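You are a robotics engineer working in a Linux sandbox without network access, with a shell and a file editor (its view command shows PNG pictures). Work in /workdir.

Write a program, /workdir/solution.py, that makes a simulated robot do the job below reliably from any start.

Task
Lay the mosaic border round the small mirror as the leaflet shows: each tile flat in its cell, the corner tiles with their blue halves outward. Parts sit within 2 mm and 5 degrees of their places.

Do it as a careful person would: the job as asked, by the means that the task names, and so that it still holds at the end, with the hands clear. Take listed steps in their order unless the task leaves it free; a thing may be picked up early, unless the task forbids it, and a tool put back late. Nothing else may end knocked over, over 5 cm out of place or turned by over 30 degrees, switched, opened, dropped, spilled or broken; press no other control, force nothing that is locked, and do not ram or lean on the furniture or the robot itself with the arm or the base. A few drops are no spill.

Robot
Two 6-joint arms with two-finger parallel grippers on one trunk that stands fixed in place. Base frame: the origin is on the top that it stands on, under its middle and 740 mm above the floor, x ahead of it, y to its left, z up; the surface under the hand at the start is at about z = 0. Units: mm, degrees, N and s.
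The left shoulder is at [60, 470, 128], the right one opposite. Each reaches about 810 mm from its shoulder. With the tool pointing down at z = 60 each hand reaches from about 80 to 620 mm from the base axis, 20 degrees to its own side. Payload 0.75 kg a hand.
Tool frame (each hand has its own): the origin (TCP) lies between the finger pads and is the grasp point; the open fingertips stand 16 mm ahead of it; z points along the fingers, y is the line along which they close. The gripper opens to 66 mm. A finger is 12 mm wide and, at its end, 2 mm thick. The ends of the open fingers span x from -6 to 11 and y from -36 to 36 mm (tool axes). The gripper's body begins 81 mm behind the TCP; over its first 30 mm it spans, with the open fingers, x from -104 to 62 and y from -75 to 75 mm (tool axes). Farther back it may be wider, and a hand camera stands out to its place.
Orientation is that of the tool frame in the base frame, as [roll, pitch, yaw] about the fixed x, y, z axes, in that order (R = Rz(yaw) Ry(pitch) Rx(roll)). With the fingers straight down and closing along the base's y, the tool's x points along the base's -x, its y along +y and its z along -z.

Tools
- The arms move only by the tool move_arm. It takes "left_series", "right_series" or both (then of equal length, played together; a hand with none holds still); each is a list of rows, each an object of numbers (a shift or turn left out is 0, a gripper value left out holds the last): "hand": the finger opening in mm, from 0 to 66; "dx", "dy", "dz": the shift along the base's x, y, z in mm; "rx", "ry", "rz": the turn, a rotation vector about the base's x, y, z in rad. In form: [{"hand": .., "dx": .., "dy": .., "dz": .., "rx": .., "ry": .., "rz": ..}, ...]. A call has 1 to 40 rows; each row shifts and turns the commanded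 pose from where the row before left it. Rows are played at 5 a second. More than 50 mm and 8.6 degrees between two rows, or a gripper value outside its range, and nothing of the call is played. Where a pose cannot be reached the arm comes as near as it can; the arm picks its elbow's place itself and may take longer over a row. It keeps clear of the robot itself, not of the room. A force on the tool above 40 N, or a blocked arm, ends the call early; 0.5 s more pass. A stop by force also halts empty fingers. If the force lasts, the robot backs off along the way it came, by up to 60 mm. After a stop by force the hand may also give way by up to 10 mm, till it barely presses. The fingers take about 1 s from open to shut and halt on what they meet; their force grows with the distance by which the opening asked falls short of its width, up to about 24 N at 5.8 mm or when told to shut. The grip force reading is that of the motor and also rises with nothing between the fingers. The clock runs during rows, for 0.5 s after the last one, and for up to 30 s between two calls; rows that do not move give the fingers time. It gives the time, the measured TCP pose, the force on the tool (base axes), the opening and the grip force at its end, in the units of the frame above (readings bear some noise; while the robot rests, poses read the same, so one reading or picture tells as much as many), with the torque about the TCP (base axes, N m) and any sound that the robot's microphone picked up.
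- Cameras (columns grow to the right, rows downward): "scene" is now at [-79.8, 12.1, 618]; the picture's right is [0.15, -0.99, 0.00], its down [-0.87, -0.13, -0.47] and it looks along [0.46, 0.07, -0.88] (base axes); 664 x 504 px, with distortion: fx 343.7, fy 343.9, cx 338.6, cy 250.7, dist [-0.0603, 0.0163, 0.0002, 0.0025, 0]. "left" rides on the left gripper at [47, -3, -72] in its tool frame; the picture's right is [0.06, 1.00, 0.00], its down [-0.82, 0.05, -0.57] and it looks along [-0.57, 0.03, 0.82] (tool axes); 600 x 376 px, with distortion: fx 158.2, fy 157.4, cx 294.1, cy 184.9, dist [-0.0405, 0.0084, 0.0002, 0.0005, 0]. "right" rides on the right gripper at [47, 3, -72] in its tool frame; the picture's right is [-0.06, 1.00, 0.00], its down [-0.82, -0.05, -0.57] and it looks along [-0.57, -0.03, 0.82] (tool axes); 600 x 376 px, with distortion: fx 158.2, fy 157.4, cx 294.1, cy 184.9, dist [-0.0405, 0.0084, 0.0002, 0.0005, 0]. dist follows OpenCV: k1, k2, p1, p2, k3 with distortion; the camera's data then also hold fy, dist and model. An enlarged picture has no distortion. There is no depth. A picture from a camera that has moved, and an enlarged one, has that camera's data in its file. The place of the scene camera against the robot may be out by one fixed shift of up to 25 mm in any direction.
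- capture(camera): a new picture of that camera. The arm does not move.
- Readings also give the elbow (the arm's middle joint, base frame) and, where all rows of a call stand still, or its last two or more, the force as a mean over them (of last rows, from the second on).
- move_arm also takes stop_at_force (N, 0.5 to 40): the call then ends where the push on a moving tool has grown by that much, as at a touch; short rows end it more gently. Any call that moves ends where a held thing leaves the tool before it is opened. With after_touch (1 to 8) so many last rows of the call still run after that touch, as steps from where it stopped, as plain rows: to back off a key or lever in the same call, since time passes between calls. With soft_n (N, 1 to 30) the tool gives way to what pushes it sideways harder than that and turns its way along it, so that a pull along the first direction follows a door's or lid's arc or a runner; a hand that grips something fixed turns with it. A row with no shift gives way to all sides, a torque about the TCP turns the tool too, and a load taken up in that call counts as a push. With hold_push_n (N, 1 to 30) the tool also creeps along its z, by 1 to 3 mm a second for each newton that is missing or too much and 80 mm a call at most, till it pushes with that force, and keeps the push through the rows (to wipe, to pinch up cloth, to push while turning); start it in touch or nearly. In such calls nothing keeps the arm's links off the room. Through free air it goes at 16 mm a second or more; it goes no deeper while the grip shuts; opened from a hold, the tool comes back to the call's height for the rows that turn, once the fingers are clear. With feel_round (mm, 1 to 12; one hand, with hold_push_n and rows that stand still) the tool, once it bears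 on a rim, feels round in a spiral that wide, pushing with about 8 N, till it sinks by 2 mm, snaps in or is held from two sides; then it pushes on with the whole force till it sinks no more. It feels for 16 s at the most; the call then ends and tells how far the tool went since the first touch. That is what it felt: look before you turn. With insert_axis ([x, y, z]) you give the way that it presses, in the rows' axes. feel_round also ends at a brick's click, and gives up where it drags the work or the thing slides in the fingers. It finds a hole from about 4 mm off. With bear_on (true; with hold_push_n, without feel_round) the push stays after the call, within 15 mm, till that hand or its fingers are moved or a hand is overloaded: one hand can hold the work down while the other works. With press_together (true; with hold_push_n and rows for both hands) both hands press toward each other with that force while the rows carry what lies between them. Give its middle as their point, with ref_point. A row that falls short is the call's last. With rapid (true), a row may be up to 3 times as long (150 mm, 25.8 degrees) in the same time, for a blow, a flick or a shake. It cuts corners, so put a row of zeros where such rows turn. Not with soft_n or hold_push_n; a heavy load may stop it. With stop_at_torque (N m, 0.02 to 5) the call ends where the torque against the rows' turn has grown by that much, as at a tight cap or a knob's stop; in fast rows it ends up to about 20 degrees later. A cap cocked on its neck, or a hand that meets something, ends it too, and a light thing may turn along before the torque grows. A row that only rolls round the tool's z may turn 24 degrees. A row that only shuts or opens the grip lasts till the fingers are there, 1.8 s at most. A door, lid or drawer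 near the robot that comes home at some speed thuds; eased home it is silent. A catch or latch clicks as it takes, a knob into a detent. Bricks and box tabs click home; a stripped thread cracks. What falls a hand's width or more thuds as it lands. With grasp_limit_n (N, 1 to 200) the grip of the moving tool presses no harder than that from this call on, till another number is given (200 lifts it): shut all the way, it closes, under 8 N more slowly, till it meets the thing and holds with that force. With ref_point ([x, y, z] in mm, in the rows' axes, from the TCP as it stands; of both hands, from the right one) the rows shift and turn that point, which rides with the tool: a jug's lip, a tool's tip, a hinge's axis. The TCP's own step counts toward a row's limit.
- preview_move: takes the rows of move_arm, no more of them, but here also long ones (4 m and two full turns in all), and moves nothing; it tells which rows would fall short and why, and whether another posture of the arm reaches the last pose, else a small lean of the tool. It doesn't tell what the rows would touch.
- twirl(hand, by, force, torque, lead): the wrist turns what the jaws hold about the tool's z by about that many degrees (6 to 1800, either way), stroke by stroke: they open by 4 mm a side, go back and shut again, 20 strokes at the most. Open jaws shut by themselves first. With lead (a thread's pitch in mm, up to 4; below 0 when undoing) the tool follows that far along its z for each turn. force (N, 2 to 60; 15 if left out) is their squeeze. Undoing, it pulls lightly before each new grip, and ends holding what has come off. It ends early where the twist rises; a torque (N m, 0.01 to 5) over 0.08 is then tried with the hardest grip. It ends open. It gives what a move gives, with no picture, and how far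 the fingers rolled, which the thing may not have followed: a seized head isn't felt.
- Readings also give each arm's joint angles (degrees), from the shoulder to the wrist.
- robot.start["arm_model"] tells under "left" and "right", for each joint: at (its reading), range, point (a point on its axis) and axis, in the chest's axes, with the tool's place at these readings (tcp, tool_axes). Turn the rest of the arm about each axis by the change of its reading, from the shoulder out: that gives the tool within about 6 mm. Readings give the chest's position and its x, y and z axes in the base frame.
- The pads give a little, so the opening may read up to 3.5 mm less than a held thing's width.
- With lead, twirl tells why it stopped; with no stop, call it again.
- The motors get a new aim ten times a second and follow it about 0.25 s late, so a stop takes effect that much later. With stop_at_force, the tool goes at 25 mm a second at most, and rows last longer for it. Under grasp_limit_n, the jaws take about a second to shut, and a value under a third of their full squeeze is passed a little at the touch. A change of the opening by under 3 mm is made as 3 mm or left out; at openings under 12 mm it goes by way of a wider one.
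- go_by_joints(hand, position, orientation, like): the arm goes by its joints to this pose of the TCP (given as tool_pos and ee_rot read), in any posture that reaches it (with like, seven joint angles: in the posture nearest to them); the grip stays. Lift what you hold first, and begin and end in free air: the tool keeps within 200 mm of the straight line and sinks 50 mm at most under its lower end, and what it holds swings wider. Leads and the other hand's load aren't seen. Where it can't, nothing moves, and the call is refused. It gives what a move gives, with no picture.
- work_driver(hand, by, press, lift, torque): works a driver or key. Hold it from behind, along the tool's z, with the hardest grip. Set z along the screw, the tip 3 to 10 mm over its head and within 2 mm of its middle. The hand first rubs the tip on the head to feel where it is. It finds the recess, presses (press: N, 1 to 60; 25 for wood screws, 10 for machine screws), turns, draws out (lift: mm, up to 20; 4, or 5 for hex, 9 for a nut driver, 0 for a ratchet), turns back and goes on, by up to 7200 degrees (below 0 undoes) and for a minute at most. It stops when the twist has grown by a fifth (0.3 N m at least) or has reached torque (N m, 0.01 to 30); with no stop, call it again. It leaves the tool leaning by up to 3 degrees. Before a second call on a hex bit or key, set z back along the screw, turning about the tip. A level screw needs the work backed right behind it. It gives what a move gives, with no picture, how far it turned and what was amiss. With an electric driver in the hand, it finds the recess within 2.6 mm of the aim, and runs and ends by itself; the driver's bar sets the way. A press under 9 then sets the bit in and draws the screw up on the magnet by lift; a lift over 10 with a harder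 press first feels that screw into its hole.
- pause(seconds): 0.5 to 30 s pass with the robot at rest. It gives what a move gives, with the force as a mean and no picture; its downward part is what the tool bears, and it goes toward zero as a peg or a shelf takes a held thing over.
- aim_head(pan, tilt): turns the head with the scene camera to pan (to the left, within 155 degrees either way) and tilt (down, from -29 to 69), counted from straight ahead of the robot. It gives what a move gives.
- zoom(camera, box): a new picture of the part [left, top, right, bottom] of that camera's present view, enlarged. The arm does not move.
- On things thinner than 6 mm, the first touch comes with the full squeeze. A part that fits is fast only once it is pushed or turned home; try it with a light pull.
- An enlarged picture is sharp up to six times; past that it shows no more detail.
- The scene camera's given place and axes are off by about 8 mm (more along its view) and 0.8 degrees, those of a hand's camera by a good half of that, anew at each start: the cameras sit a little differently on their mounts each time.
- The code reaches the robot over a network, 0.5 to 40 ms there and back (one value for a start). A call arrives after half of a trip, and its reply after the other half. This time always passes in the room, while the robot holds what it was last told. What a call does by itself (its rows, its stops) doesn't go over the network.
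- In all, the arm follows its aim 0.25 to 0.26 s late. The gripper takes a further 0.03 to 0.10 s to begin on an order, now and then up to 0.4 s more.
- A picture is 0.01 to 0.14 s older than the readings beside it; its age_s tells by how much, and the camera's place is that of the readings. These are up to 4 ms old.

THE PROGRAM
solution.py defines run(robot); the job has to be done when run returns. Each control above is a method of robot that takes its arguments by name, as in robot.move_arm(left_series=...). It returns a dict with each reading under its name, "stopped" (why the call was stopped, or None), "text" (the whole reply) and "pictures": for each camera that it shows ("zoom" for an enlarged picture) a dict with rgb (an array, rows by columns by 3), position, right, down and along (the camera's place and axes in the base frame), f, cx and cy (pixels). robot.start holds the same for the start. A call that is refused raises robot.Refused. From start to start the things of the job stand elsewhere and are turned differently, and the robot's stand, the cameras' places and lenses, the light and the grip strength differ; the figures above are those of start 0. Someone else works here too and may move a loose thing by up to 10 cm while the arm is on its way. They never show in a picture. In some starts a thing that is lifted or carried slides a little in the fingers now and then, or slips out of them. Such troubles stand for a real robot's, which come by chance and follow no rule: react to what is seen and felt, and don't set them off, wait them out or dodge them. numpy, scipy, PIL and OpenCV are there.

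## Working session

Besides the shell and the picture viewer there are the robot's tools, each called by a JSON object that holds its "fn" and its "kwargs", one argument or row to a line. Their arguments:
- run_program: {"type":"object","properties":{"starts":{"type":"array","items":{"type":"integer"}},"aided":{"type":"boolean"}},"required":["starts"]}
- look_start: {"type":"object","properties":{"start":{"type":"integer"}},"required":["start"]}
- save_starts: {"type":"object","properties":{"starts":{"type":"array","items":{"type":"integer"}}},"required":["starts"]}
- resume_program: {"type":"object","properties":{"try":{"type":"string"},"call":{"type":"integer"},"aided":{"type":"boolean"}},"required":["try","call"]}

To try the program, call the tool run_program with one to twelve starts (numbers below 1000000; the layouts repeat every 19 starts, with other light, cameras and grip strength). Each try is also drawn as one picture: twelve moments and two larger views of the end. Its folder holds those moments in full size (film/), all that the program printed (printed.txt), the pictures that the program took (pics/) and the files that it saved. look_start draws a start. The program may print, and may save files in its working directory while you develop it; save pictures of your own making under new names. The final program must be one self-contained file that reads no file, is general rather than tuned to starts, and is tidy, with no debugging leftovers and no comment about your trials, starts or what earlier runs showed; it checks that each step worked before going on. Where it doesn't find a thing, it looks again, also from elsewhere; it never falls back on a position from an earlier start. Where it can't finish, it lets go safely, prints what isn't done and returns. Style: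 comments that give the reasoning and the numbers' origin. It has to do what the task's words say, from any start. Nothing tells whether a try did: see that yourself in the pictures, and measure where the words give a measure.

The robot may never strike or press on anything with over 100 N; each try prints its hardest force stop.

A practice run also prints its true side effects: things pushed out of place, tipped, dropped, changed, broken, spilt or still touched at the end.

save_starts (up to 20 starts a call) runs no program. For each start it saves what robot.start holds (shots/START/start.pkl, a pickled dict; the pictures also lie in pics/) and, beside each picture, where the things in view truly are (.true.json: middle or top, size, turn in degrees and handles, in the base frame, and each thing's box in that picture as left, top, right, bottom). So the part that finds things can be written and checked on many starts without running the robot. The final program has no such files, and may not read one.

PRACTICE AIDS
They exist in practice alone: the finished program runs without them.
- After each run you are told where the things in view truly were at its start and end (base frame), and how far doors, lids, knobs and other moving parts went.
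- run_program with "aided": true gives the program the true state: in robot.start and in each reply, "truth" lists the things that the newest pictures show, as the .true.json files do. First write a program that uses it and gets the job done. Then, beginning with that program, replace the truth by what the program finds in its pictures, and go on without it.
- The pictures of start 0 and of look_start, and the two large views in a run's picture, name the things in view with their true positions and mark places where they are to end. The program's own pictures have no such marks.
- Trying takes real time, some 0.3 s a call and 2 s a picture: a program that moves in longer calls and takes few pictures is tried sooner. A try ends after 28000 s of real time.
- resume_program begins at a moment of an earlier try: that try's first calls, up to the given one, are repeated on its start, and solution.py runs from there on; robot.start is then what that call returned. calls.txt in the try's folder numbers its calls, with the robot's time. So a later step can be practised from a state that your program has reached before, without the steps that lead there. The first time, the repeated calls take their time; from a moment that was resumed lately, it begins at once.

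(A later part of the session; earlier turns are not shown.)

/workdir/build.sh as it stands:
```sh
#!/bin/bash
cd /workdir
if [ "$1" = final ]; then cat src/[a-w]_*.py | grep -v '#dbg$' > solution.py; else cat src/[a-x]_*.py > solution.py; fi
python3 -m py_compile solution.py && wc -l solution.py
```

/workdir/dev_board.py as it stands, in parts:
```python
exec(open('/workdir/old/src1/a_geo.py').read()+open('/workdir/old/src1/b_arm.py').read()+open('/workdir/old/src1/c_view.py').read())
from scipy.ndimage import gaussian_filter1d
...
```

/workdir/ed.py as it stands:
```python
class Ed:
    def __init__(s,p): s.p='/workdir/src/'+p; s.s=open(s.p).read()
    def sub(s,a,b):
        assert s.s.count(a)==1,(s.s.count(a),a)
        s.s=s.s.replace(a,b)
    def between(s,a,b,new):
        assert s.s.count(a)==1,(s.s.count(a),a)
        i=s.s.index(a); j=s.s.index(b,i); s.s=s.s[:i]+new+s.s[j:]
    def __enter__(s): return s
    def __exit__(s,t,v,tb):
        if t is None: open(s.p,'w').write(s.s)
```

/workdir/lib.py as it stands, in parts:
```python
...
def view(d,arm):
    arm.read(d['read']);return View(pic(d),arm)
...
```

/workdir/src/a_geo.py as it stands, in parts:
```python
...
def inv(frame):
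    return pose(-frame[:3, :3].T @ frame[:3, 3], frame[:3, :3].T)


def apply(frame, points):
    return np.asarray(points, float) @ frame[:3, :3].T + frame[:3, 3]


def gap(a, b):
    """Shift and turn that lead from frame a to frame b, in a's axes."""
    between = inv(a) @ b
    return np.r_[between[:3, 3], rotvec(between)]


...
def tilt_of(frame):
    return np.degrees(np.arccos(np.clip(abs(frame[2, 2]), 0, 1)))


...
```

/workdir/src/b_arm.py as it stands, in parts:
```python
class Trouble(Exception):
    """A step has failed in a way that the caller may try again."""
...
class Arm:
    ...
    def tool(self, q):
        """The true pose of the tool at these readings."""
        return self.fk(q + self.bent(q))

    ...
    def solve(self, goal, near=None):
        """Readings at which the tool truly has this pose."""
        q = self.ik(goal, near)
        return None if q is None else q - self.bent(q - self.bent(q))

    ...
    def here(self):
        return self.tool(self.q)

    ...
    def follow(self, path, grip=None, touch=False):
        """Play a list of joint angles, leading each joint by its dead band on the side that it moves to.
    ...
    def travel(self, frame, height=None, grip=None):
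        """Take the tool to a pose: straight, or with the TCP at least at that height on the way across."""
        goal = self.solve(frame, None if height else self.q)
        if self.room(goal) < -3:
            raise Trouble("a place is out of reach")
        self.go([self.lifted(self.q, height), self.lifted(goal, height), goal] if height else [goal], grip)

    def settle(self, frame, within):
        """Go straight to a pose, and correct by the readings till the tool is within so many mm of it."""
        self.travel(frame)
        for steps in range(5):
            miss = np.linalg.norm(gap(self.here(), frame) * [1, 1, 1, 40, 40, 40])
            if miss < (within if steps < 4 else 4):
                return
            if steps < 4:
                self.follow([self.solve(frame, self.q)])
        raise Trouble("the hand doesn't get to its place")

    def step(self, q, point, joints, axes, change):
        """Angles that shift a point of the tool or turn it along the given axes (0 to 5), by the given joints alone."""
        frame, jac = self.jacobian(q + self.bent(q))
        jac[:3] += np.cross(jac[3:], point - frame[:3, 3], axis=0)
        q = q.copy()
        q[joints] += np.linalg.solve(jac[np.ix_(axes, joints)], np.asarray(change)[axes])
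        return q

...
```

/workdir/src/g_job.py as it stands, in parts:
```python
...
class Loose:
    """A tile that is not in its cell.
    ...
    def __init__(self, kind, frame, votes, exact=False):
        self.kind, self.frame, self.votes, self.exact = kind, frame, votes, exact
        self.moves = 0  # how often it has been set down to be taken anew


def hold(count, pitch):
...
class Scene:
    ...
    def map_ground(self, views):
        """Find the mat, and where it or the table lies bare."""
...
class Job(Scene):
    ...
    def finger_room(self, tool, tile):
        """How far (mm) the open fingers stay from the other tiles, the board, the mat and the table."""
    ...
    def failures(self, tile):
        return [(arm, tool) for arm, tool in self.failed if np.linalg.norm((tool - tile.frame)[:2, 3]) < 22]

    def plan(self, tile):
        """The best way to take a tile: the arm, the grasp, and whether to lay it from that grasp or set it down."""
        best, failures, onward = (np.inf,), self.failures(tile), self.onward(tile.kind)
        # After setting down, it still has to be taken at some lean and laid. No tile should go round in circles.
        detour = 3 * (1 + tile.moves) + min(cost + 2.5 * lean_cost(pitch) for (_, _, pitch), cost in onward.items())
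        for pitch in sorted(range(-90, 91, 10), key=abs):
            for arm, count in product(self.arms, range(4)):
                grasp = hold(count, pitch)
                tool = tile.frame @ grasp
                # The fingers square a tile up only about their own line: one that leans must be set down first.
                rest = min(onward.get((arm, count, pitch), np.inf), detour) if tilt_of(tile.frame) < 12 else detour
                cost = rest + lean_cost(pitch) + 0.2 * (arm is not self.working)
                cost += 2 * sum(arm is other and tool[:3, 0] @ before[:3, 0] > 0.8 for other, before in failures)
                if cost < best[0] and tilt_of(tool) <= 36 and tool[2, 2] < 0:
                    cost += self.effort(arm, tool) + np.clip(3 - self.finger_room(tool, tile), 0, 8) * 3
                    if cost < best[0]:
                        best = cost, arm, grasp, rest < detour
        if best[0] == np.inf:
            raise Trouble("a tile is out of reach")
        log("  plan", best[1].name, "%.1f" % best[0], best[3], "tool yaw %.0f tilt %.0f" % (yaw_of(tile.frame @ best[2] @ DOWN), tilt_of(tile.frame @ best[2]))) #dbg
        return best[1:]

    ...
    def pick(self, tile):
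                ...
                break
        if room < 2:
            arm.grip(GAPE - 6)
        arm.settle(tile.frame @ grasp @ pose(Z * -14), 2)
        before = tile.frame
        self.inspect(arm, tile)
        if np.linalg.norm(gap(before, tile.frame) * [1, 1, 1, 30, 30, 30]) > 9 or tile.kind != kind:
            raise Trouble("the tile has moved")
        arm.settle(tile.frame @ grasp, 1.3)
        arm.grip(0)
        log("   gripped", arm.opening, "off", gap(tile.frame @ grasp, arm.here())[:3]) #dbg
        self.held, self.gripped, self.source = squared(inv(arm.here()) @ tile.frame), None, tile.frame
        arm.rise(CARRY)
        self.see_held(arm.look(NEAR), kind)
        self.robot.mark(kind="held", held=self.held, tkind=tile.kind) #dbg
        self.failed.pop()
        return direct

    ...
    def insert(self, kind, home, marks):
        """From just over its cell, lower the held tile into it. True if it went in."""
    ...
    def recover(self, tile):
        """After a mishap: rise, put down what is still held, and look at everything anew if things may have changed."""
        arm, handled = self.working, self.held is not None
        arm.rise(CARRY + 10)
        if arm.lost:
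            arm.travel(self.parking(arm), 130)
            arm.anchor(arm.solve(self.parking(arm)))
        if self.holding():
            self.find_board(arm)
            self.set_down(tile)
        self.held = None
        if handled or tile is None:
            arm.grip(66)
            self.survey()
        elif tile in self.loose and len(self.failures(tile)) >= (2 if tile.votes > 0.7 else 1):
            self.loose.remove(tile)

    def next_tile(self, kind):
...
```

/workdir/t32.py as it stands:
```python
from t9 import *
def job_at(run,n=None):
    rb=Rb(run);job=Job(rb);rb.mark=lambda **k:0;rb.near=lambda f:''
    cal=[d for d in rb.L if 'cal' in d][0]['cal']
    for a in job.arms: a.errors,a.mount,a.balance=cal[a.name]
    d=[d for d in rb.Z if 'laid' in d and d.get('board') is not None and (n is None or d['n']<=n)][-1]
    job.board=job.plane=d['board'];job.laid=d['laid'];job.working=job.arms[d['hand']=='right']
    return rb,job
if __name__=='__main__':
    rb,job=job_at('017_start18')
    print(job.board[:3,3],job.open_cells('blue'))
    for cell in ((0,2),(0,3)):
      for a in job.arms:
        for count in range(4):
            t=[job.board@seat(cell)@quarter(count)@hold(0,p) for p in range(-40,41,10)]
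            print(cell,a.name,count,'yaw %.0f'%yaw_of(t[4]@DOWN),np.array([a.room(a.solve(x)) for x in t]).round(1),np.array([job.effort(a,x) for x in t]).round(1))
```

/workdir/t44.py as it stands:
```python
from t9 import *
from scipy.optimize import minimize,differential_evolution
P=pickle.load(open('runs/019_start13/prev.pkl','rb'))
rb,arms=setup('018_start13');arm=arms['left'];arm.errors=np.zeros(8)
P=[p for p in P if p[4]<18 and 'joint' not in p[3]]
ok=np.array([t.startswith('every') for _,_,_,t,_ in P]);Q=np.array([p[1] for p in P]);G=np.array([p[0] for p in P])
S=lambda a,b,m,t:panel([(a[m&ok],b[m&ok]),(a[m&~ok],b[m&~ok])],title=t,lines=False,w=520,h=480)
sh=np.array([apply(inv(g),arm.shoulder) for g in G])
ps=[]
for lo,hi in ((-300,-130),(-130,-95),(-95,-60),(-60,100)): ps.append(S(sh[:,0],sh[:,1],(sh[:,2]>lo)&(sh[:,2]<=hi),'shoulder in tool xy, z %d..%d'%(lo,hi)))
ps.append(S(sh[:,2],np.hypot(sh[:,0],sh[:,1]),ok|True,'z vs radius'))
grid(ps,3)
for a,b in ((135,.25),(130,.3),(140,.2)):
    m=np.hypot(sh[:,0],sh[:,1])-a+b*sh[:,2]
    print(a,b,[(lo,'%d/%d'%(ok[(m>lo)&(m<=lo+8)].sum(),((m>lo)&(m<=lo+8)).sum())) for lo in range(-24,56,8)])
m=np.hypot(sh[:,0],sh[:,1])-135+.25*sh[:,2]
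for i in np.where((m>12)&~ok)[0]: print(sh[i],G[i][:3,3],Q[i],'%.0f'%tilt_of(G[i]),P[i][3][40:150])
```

View /tmp/a.png

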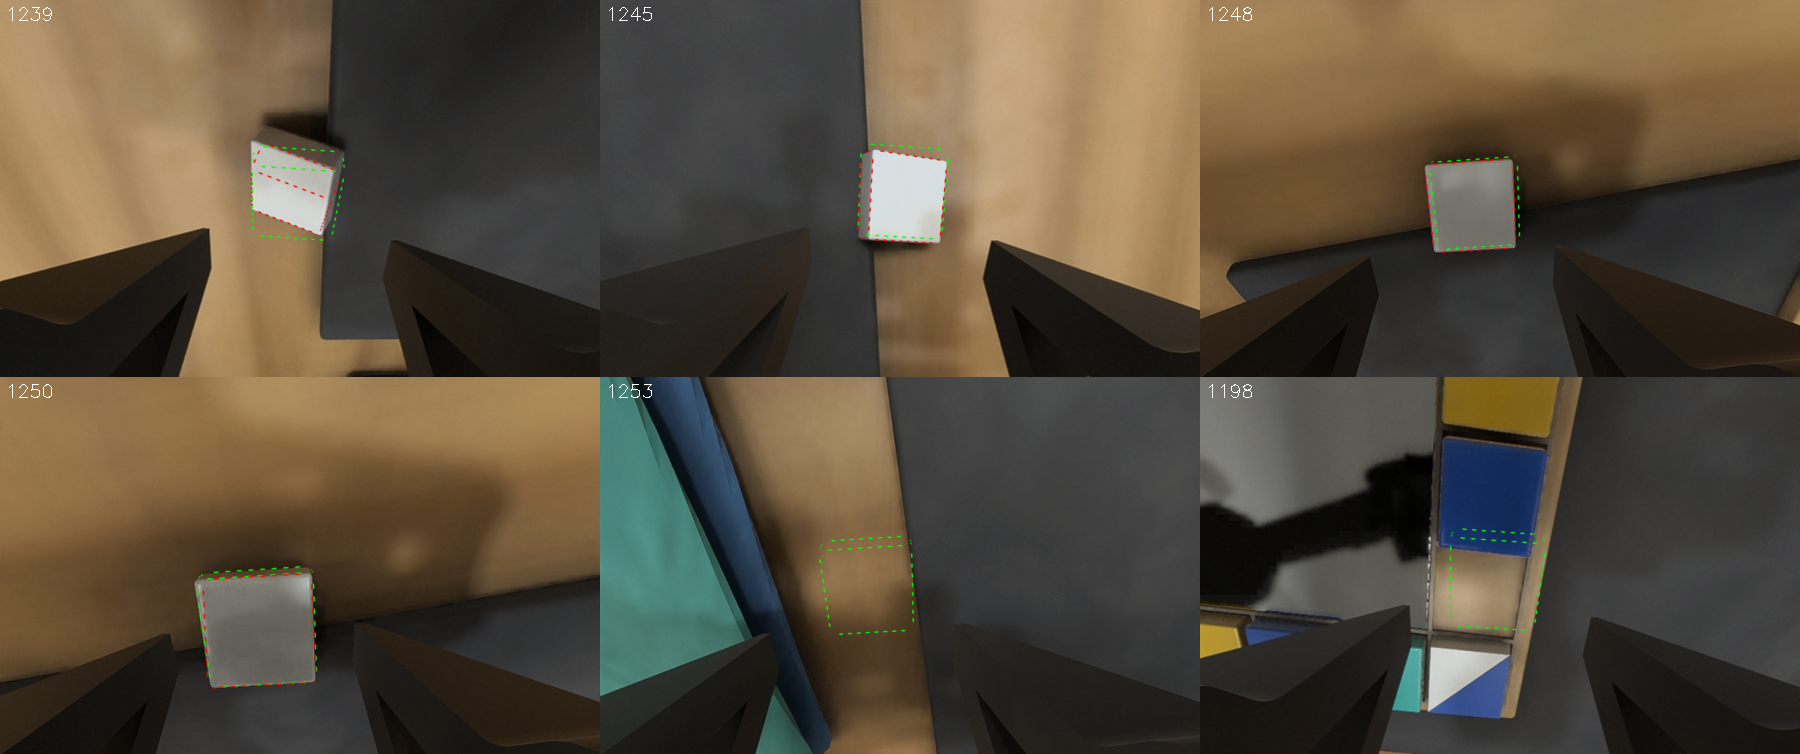

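```bash
cd /workdir && cat > /tmp/e5.py <<'EOF'
import sys; sys.path.insert(0,'/workdir')
from ed import Ed
with Ed('b_arm.py') as e:
    e.between('''    def settle(self, frame, within):''','''    def step(''','''    def miss(self, frame):
        """How far (mm) the tool is from a pose; a turn counts by what it moves a point 40 mm out."""
        return np.linalg.norm(gap(self.here(), frame) * [1, 1, 1, 40, 40, 40])

    def settle(self, frame, within):
        """Go straight to a pose, and correct by the readings till the tool is within so many mm of it."""
        self.travel(frame)
        for _ in range(4):
            if self.miss(frame) < within:
                return
            self.follow([self.solve(frame, self.q)])

''')
with Ed('g_job.py') as e:
    e.sub('''        arm.settle(tile.frame @ grasp, 1.3)
''','''        arm.settle(tile.frame @ grasp, 1.3)
        if arm.miss(tile.frame @ grasp) > 4:
            raise Trouble("the fingers don't get down round the tile")
''')
    e.sub('''                cost += 2 * sum(arm is other and tool[:3, 0] @ before[:3, 0] > 0.8 for other, before in failures)
''','''                # After a failure, prefer another side (for the glare), and by all means another lean (for the reach).
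                turns = np.degrees([np.linalg.norm(gap(before, tool)[3:]) for other, before in failures if other is arm])
                cost += 2 * np.sum(turns < 40) + 5 * np.sum(turns < 7)
''')
    e.sub('''        self.moves = 0  # how often it has been set down to be taken anew
''','''        self.moves = 0   # how often it has been set down to be taken anew
        self.misses = 0  # how often taking it has failed
''')
    e.sub('''        elif tile in self.loose and len(self.failures(tile)) >= (2 if tile.votes > 0.7 else 1):
            self.loose.remove(tile)
''','''        elif tile in self.loose:
            # The surer it is to be there, the more tries it gets before it has to be found anew.
            tile.misses += 1
            if tile.misses > int(tile.votes > 0.7) + 2 * tile.exact:
                self.loose.remove(tile)
''')
EOF
python3 /tmp/e5.py && ./build.sh && cat > t53.py <<'EOF'
from t32 import *
rb,job=job_at('021_start32',175);arms={a.name:a for a in job.arms}
first=[d['n'] for d in rb.Z if d['kind']=='tile'][0];cal=[d['n'] for d in rb.L if 'cal' in d][0]
job.map_ground([view(d,arms[d['hand']]) for d in rb.Z if cal<d['n']<first and d['kind']=='survey'][:6])
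fr=[d['frame'] for d in rb.Z if d['kind']=='tile' and d['n']>=178][1];print(fr[:3,3],tilt_of(fr))
t=Loose('corner',fr,3);job.loose=[t]
for i in range(8):
    a,g,_=job.plan(t);job.failed.append((a,fr@g));s=apply(inv(fr@g),a.shoulder);print('    ',s,'margin %.0f'%(np.hypot(*s[:2])-135+.25*s[2]),'finger room %.1f'%job.finger_room(fr@g,t))
EOF
python3 t53.py; python3 t44.py | head -30
```

```text
1698 solution.py
  mat [285.  55.] [650. 242.] 89.5 top 9.1
[198.73 386.68  14.16] 33.748004880827764
  plan left 9.0 False tool yaw -93 tilt 16
     [ 108.53 -139.52  -76.4 ] margin 23 finger room 5.5
  plan left 11.3 False tool yaw 87 tilt 16
     [-104.53  139.52  -76.4 ] margin 20 finger room 5.5
  plan left 13.5 False tool yaw -92 tilt 26
     [ 122.78 -139.52  -56.52] margin 37 finger room 4.4
  plan left 15.8 False tool yaw 88 tilt 26
     [-118.78  139.52  -56.52] margin 34 finger room 4.4
  plan left 18.0 False tool yaw -93 tilt 16
     [ 108.53 -139.52  -76.4 ] margin 23 finger room 5.5
  plan left 20.3 False tool yaw 87 tilt 16
     [-104.53  139.52  -76.4 ] margin 20 finger room 5.5
  plan left 22.5 False tool yaw -92 tilt 26
     [ 122.78 -139.52  -56.52] margin 37 finger room 4.4
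  plan left 24.8 False tool yaw 88 tilt 26
     [-118.78  139.52  -56.52] margin 34 finger room 4.4
135 0.25 [(-24, '0/23'), (-16, '4/34'), (-8, '5/41'), (0, '10/26'), (8, '24/35'), (16, '25/29'), (24, '31/32'), (32, '37/38'), (40, '38/39'), (48, '31/31')]
130 0.3 [(-24, '0/23'), (-16, '2/35'), (-8, '9/39'), (0, '9/27'), (8, '23/36'), (16, '22/26'), (24, '33/33'), (32, '32/33'), (40, '33/34'), (48, '40/41')]
140 0.2 [(-24, '0/22'), (-16, '4/34'), (-8, '3/37'), (0, '15/31'), (8, '25/36'), (16, '29/33'), (24, '26/27'), (32, '35/36'), (40, '44/45'), (48, '35/35')]
[ 179.23  -18.99 -124.45] [191.62 345.32   5.  ] [ 15.43  -7.32 153.64  34.99  48.11 -42.54] 27 : the arm would meet the robot's body; short by 3.0 mm and 1.0 degrees; no clear posture reaches the last pose
[  71.22  166.08 -122.9 ] [138.03 307.05   5.  ] [ 64.43 -13.7  153.42   0.07  40.29  66.67] 0 : the arm would meet the robot's body; short by 11.0 mm and 2.0 degrees; no clear posture reaches the last pos
[ 107.4  -130.11  -76.78] [101.33 318.2   30.  ] [ 76.35 -18.2  150.94  -1.52  54.73 -48.75] 8 : the arm would meet the robot's body; short by 13.0 mm and 2.0 degrees; no clear posture reaches the last pos
[   9.54 -190.61  -35.75] [156.45 354.72   5.  ] [ 46.55   2.63 142.18   2.95  64.05 -90.79] 29 : the arm would meet the robot's body; short by 9.0 mm and 2.0 degrees; no clear posture reaches the last pose
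[-103.88 -148.38 -121.93] [163.81 322.4    5.  ] [  54.57  -13.55  153.28    0.42   40.55 -125.51] 0 : the arm would meet the robot's body; short by 9.0 mm and 2.0 degrees; no clear posture reaches the last pose
[  38.54 -181.4  -120.51] [234.13 410.73   5.  ] [ 13.08 -12.32 152.37   7.96  41.34 -86.31] 5 : the arm would meet the robot's body; short by 8.0 mm and 0.0 degrees; no clear posture reaches the last pose
[ 70.33 162.14 -90.25] [211.55 433.48   5.  ] [ -6.79  -6.98 151.11  19.82  53.39  44.29] 22 : the arm would meet the robot's body; short by 33.0 mm and 7.0 degrees; no clear posture reaches the last pos
[ 36.41 180.86 -46.98] [199.98 430.47   5.  ] [ 16.94  -0.32 144.67  -0.9   61.6   79.67] 26 : the arm would meet the robot's body; short by 22.0 mm and 5.0 degrees; no clear posture reaches the last pos
[ -37.56 -155.11  -34.  ] [179.36 370.53  78.  ] [  28.35  -26.85  146.62    9.58   68.01 -116.67] 12 : the arm would meet the robot's body; short by 6.0 mm and 1.0 degrees; no clear posture reaches the last pose
[  96.24 -124.31  -16.19] [192.82 400.28  78.  ] [ 21.01 -22.96 144.23   5.27  71.97 -59.86] 14 : the arm would meet the robot's body; short by 6.0 mm and 1.0 degrees; no clear posture reaches the last pose
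[-104.32  145.58 -123.34] [107.44 297.06   5.  ] [ 87.06 -12.85 153.75 -16.75  41.83 142.99] 11 : the arm would meet the robot's body; short by 18.0 mm and 2.0 degrees; no clear posture reaches the last pos
[ 30.03 173.72 -44.38] [213.09 462.51  30.  ] [  2.51 -10.   145.6    0.32  62.85  79.77] 18 : the arm would meet the robot's body; short by 6.0 mm and 1.0 degrees; no clear posture reaches the last pose
```

View /tmp/a.png

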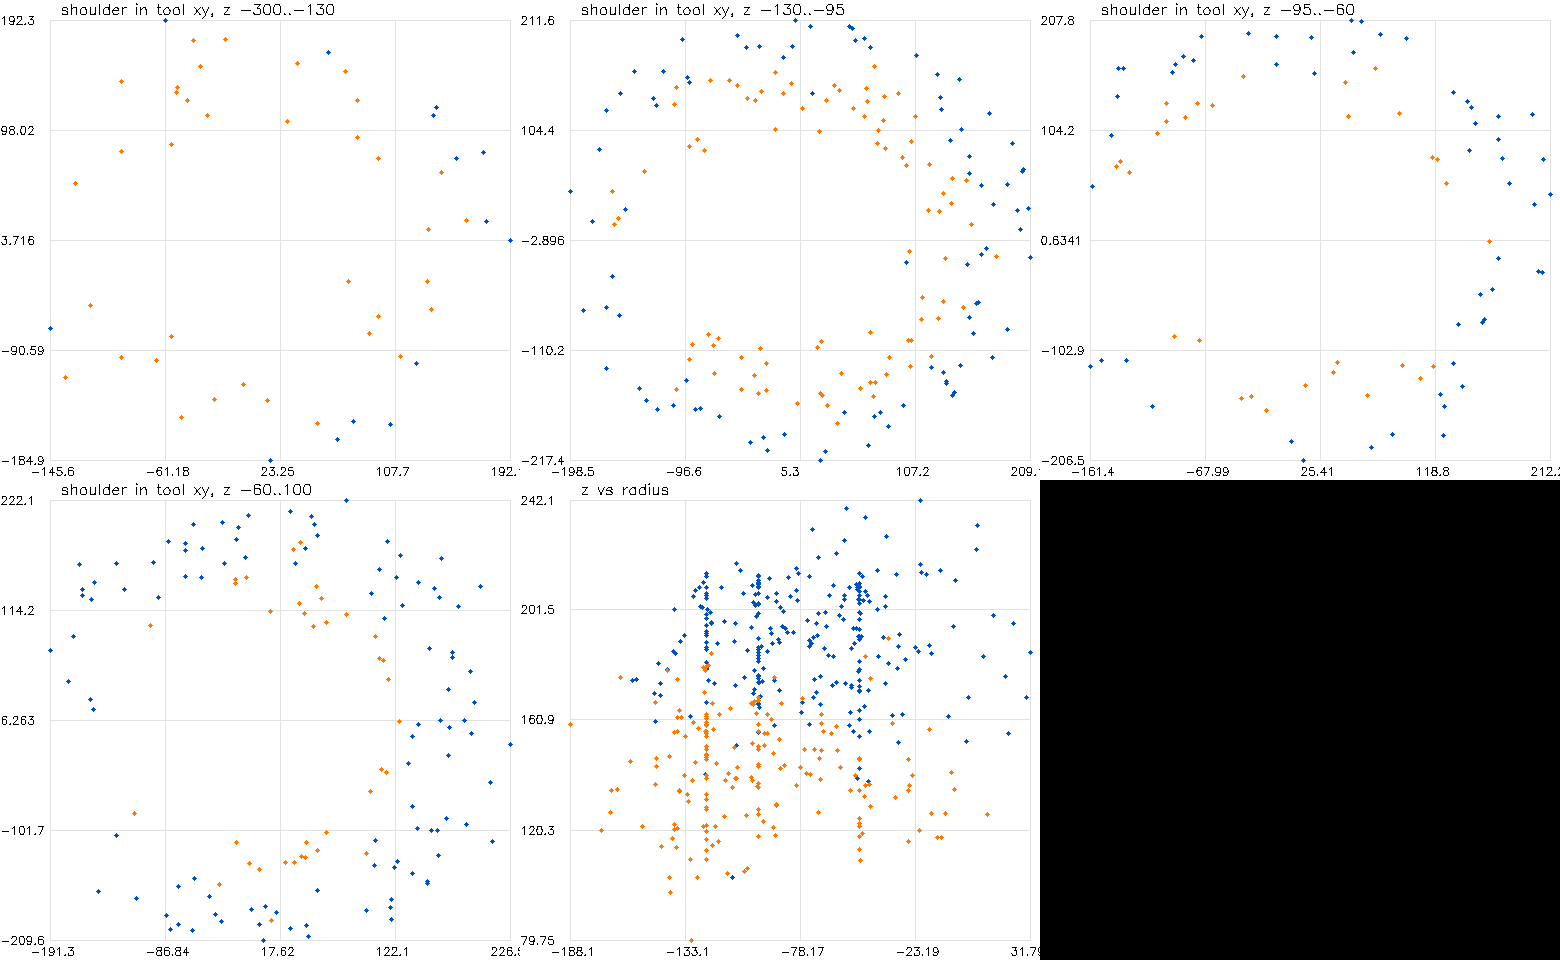

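```bash
cd /workdir && ls && wc -l src/*.py && cat build.sh && cat src/a_geo.py src/b_arm.py
```

```text
__pycache__
an10.py
an6.py
an7.py
an8.py
an9.py
build.sh
dat.py
dev_board.py
ed.py
exp
lib.py
mont.py
old
pics
plot.py
runs
shots
sm.sh
solution.py
src
start0
t1.py
t10.py
t11.py
t12.py
t13.py
t14.py
t15.py
t16.py
t17.py
t18.py
t19.py
t2.py
t20.py
t21.py
t22.py
t23.py
t24.py
t25.py
t26.py
t27.py
t28.py
t29.py
t3.py
t30.py
t31.py
t32.py
t33.py
t34.py
t35.py
t36.py
t37.py
t38.py
t39.py
t4.py
t40.py
t41.py
t42.py
t43.py
t44.py
t45.py
t46.py
t47.py
t48.py
t49.py
t5.py
t50.py
t51.py
t52.py
t53.py
t6.py
t7.py
t8.py
t9.py
v3.py
   79 src/a_geo.py
  237 src/b_arm.py
   97 src/c_view.py
  223 src/d_tile.py
  144 src/e_board.py
   76 src/f_calib.py
  808 src/g_job.py
   34 src/x_log.py
 1698 total
#!/bin/bash
cd /workdir
if [ "$1" = final ]; then cat src/[a-w]_*.py | grep -v '#dbg$' > solution.py; else cat src/[a-x]_*.py > solution.py; fi
python3 -m py_compile solution.py && wc -l solution.py
from itertools import cycle, product

import cv2
import numpy as np
from scipy.ndimage import gaussian_filter1d
from scipy.optimize import least_squares
from scipy.spatial.transform import Rotation

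X, Y, Z = np.eye(3)


def rot(vector):
    """Rotation matrix of a rotation vector in radians."""
    return cv2.Rodrigues(np.asarray(vector, float))[0]


def rotvec(matrix):
    return Rotation.from_matrix(matrix[:3, :3]).as_rotvec()


def pose(place=(0, 0, 0), turn=np.eye(3)):
    frame = np.eye(4)
    frame[:3, :3], frame[:3, 3] = turn, place
    return frame


def flat(x, y, z, yaw=0.0):
    """A level frame, turned by yaw degrees."""
    return pose((x, y, z), rot(Z * np.radians(yaw)))


def nudge(step):
    """The frame of a small shift (mm) and turn (rad)."""
    return pose(step[:3], rot(step[3:6]))


def raised(frame, z):
    """The same frame, lifted to z if it is lower."""
    return pose(Z * max(z - frame[2, 3], 0)) @ frame


def inv(frame):
    return pose(-frame[:3, :3].T @ frame[:3, 3], frame[:3, :3].T)


def apply(frame, points):
    return np.asarray(points, float) @ frame[:3, :3].T + frame[:3, 3]


def gap(a, b):
    """Shift and turn that lead from frame a to frame b, in a's axes."""
    between = inv(a) @ b
    return np.r_[between[:3, 3], rotvec(between)]


def unit(vectors):
    return vectors / np.maximum(np.linalg.norm(vectors, axis=-1, keepdims=True), 1e-9)


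def meeting(rays):
    """The point nearest to some rays, each given by two points."""
    across = [np.cross(np.eye(3), unit(end - start)) for start, end in rays]
    return np.linalg.lstsq(np.vstack(across), np.concatenate([a @ ray[0] for a, ray in zip(across, rays)]), rcond=None)[0]


def yaw_of(frame):
    return np.degrees(np.arctan2(frame[1, 0] - frame[0, 1], frame[0, 0] + frame[1, 1]))


def tilt_of(frame):
    return np.degrees(np.arccos(np.clip(abs(frame[2, 2]), 0, 1)))


def wrap(angle, period=360.0):
    return (angle + period / 2) % period - period / 2


# The tool pointing straight down, fingers closing along y, hand camera on the -x side.
DOWN = pose(turn=np.diag([-1.0, 1.0, -1.0]))


class Trouble(Exception):
    """A step has failed in a way that the caller may try again."""


BODY = np.array([(x, y, -81) for x, y in ((-104, -40), (-104, 40), (-50, -65), (-50, 65), (62, -50), (62, 50), (0, -70), (0, 70), (62, 0), (-104, 0))])


class Arm:
    """One arm, steered in joint angles (degrees) so that each joint's friction can be allowed for."""

    JOINTS = [0, 1, 3, 4, 5, 6]  # the third of the seven readings is a joint that this arm lacks

    def __init__(self, robot, name):
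        self.robot, self.name = robot, name
        self.side = 1 if name == "left" else -1
        model, chest = robot.start["arm_model"][name], np.array(robot.start["chest position"])
        self.at = np.array(model["at"])[self.JOINTS]
        self.points = np.array(model["point"])[self.JOINTS] + chest
        self.axes = unit(np.array(model["axis"])[self.JOINTS])
        self.home = pose(model["tcp"] + chest, Rotation.from_matrix(np.array(model["tool_axes"]).T).as_matrix())
        self.shoulder = self.points[1]
        self.arm_length = np.linalg.norm(np.diff(self.points[[1, 2, 4]], axis=0), axis=1).sum()
        self.hand_length = np.linalg.norm(self.home[:3, 3] - self.points[4])
        self.aim, self.lost = None, True
        self.read(robot.start)
        picture = robot.start["pictures"][name]
        axes = Rotation.from_matrix(np.array([picture["right"], picture["down"], picture["along"]]).T).as_matrix()
        self.given_mount = self.mount = inv(self.pose) @ pose(picture["position"], axes)
        self.errors, self.balance = np.zeros(8), np.ones(3, np.float32)

    def chain(self, q):
        """Tool pose for these angles, with the joints' axes and a point on each."""
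        frame, axes, points = np.eye(4), np.empty((6, 3)), np.empty((6, 3))
        for i, angle in enumerate(np.radians(q - self.at)):
            axes[i], points[i] = frame[:3, :3] @ self.axes[i], apply(frame, self.points[i])
            turn = rot(self.axes[i] * angle)
            frame = frame @ pose(self.points[i] - turn @ self.points[i], turn)
        return frame @ self.home, axes, points

    def fk(self, q):
        return self.chain(q)[0]

    def bent(self, q):
        """How far the joints truly stand from their readings: a fixed part, and a sag of shoulder and elbow."""
        upper, fore = np.radians([q[1], q[1] + q[2]])
        sag = [0, (np.sin(upper) + np.sin(fore)) / 2 - 0.8, np.sin(fore) - 0.9, 0, 0, 0]
        return self.errors[:6] + sag * self.errors[[6, 6, 7, 7, 7, 7]]

    def tool(self, q):
        """The true pose of the tool at these readings."""
        return self.fk(q + self.bent(q))

    def jacobian(self, q):
        """Tool pose, and its motion (mm, rad; base axes) for one degree of each joint."""
        frame, axes, points = self.chain(q)
        return frame, np.radians(np.vstack([np.cross(axes, frame[:3, 3] - points).T, axes.T]))

    def ik(self, goal, q=None):
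        """Angles at which the motors read this tool pose, near q or else with the elbow up; None if out of reach."""
        out = goal[:3, 3] - self.hand_length * goal[:3, 2] - self.shoulder
        if np.linalg.norm(out) > self.arm_length - 3:
            return None
        fresh = q is None
        if fresh:
            swing = np.degrees(np.arctan2(-self.side * out[1], out[0]))
            q = np.array([swing, 10, 90, 0, 80, swing + self.side * yaw_of(goal @ DOWN)])
        for _ in range(25):
            frame, jac = self.jacobian(q)
            step = np.linalg.solve(jac, np.r_[goal[:3, 3] - frame[:3, 3], rotvec(goal[:3, :3] @ frame[:3, :3].T)])
            q = q + step * min(1.0, 20 / max(abs(step).max(), 1e-9))
            if abs(step).max() < 0.02:
                return np.r_[q[:5], wrap(q[5])] if fresh else q
        return None

    def solve(self, goal, near=None):
        """Readings at which the tool truly has this pose."""
        q = self.ik(goal, near)
        return None if q is None else q - self.bent(q - self.bent(q))

    def room(self, q):
        """By about how many degrees these readings stay within what the arm may safely do."""
        if q is None:
            return -99.0
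        frame, _, points = self.chain(q + self.bent(q))
        body, shoulder = apply(frame, BODY), apply(inv(frame), self.shoulder)
        clear = [45 - self.side * (points[2, 1] - self.shoulder[1]),
                 np.linalg.norm(body[:, :2], axis=1).min() - 50,
                 0.4 * (np.hypot(*shoulder[:2]) - 140 + 0.25 * max(shoulder[2], -200)),
                 (490 + 0.68 * body[:, 2] - body[:, 0]).min(),
                 body[:, 2].min() - 45]
        return min(q[2] - 26, 120 - q[4], q[4] - 20, 169 - abs(q[5]), 60 - abs(q[3]), min(clear) / 4)

    def read(self, reply):
        name = self.name
        self.pose = pose(reply[name + "_tool_pos"],
                         Rotation.from_euler("xyz", reply[name + "_ee_rot"], degrees=True).as_matrix())
        # The joints are read to 0.1 degree, which is 0.8 mm at the tool; the pose tells them more finely.
        rough = np.array(reply[name + "_joint angles"], float)[self.JOINTS]
        fine = self.ik(self.pose, rough)
        self.q = rough if fine is None else fine
        self.opening, self.push = reply[name + "_opening"], reply[name + "_ft_force"][2]

    def here(self):
        return self.tool(self.q)

    def look(self, box):
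        return View(self.robot.zoom(camera=self.name, box=box)["pictures"]["zoom"], self)

    def band(self, q):
        """Middle and half width of each joint's dead band (its reading less its aim), from sweeps of single joints.

        The shoulder's grows with the reach, as its load does.
        """
        reach = np.linalg.norm((self.chain(q)[2][4] - self.shoulder)[:2])
        return (np.array([0, 0.003 * reach, 0.35, 0, 0.03, 0]),
                np.array([0.15, 0.25 + 0.002 * reach, 0.3, 0.05, 0.08, 0.1]))

    def anchor(self, q):
        """Go to these angles by an absolute move in free air, after which the commanded pose is known."""
        goal = self.fk(q)
        self.read(self.robot.go_by_joints(
            hand=self.name, position=goal[:3, 3].tolist(), like=np.insert(q, 2, 0).tolist(),
            orientation=Rotation.from_matrix(goal[:3, :3]).as_euler("xyz", degrees=True).tolist()))
        self.aim, self.lost = goal, False

    def follow(self, path, grip=None, touch=False):
        """Play a list of joint angles, leading each joint by its dead band on the side that it moves to.

        With touch the move may end on something, and the lead is then taken off so that it doesn't press.
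        """
        aims, before, way = [], self.q, np.zeros(6)
        for q in path:
            # The arm is over a row late. Where the shoulder or the elbow turns back, it needs time to arrive first.
            if (way * (q - before) < -0.02)[1:3].any():
                aims += [aims[-1]] * 2
            way = np.where(abs(q - before) > 0.02, np.sign(q - before), way)
            middle, half = self.band(q)
            aims.append(q - middle + way * half)
            before = q
        if len(path) == 1:
            # A very short step sticks and then jumps; a shake of the shoulder's aim within its band loosens it.
            aims.insert(0, aims[0] - np.eye(6)[1] * 0.5 * (way[1] or 1))
        if touch:
            aims += [aims[-1], aims[-1], aims[-1] - np.eye(6)[1] * half[1]]
        rows = []
        for aim in map(self.fk, aims):
            shift, turn = aim[:3, 3] - self.aim[:3, 3], rotvec(aim[:3, :3] @ self.aim[:3, :3].T)
            parts = int(max(np.linalg.norm(shift) / 49.5, np.linalg.norm(turn) / 0.149)) + 1  # a row's limits
            rows += [dict(zip(("dx", "dy", "dz", "rx", "ry", "rz"), (np.r_[shift, turn] / parts).tolist()))
                     for _ in range(parts)]
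            self.aim = aim
        if grip is not None:
            rows[0]["hand"] = float(grip)
        q0 = self.q
        for first in range(0, len(rows), 40):
            reply = self.robot.move_arm(**{self.name + "_series": rows[first:first + 40]})
            self.read(reply)
            self.robot.mark(hand=self.name, goal=q, q=self.q, q0=q0, free=not touch, rows=len(rows)) #dbg
            if reply["stopped"]:
                break
        if reply["stopped"] or abs(self.q - q).max() > 8 or np.linalg.norm(gap(self.pose, self.fk(q))[:3]) > 30:
            # Either way the robot has made the measured pose the commanded one.
            self.aim, self.lost = self.fk(self.q - self.band(self.q)[0] / 2), True
            raise Trouble(reply["stopped"] or "the arm fell short")
        if not touch:
            # The commanded pose drifts. Most of a single miss is chance, so only a share is allowed for.
            self.aim = self.fk(aims[-1] + 0.4 * np.clip(self.q - q, -1, 1))
        # Friction alone reads as up to 6 N.
        if self.push > 15 and self.pose[2, 3] < 75 and self.pose[2, 3] < self.fk(q0)[2, 3] + 5:
            raise Trouble("something is under the hand")

    def grip(self, opening):
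        """Open or shut the fingers while the arm stands still."""
        self.read(self.robot.move_arm(**{self.name + "_series": [{"hand": float(opening)}]}))

    def line(self, start, goal):
        """Joint angles along a straight line of the tool, at most 40 mm and 8 degrees apart."""
        a, b, change = self.fk(start)[:3, 3], self.fk(goal)[:3, 3], goal - start
        swing = abs(change[5] - change[0]) + abs(change[3]) + abs(change[[1, 2, 4]].sum())
        count = int(max(np.linalg.norm(b - a) / 40, swing / 8)) + 1
        path = []
        for share in np.arange(1, count) / count:
            seed = start + share * change
            q = self.ik(pose(a + share * (b - a), self.fk(seed)[:3, :3]), seed)
            path.append(q if self.room(q) > -1 else seed)
        return path + [goal]

    def lifted(self, q, z):
        """Angles that put the tool over the same place, at z or higher. At the end of its reach the shoulder alone lifts."""
        up = self.solve(raised(self.tool(q), z), q)
        return up if self.room(up) > -3 else self.lowered(min(self.tool(q)[2, 3] - z, 0), q)

    def go(self, stations, grip=None):
        """Go in straight lines through a list of joint angles, slowing down before the last."""
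        path, goal = [self.q], stations[-1]
        for station in stations:
            path += self.line(path[-1], station)
        path = [q for before, q in zip(path, path[1:]) if abs(q - before).max() > 0.05] or [goal]
        last = ([self.q] + path)[-2]
        self.follow(path[:-1] + [goal + (last - goal) * 0.3, goal], grip)

    def rise(self, z):
        self.go([self.lifted(self.q, z)])

    def travel(self, frame, height=None, grip=None):
        """Take the tool to a pose: straight, or with the TCP at least at that height on the way across."""
        goal = self.solve(frame, None if height else self.q)
        if self.room(goal) < -3:
            raise Trouble("a place is out of reach")
        self.go([self.lifted(self.q, height), self.lifted(goal, height), goal] if height else [goal], grip)

    def miss(self, frame):
        """How far (mm) the tool is from a pose; a turn counts by what it moves a point 40 mm out."""
        return np.linalg.norm(gap(self.here(), frame) * [1, 1, 1, 40, 40, 40])

    def settle(self, frame, within):
        """Go straight to a pose, and correct by the readings till the tool is within so many mm of it."""
        self.travel(frame)
        for _ in range(4):
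            if self.miss(frame) < within:
                return
            self.follow([self.solve(frame, self.q)])

    def step(self, q, point, joints, axes, change):
        """Angles that shift a point of the tool or turn it along the given axes (0 to 5), by the given joints alone."""
        frame, jac = self.jacobian(q + self.bent(q))
        jac[:3] += np.cross(jac[3:], point - frame[:3, 3], axis=0)
        q = q.copy()
        q[joints] += np.linalg.solve(jac[np.ix_(axes, joints)], np.asarray(change)[axes])
        return q

    def lowered(self, depth, q=None):
        """Angles that lower the tool by the shoulder alone: with the other joints at rest it strays least."""
        q = self.q if q is None else q
        return self.step(q, self.tool(q)[:3, 3], [1], [2], Z * -depth)
```

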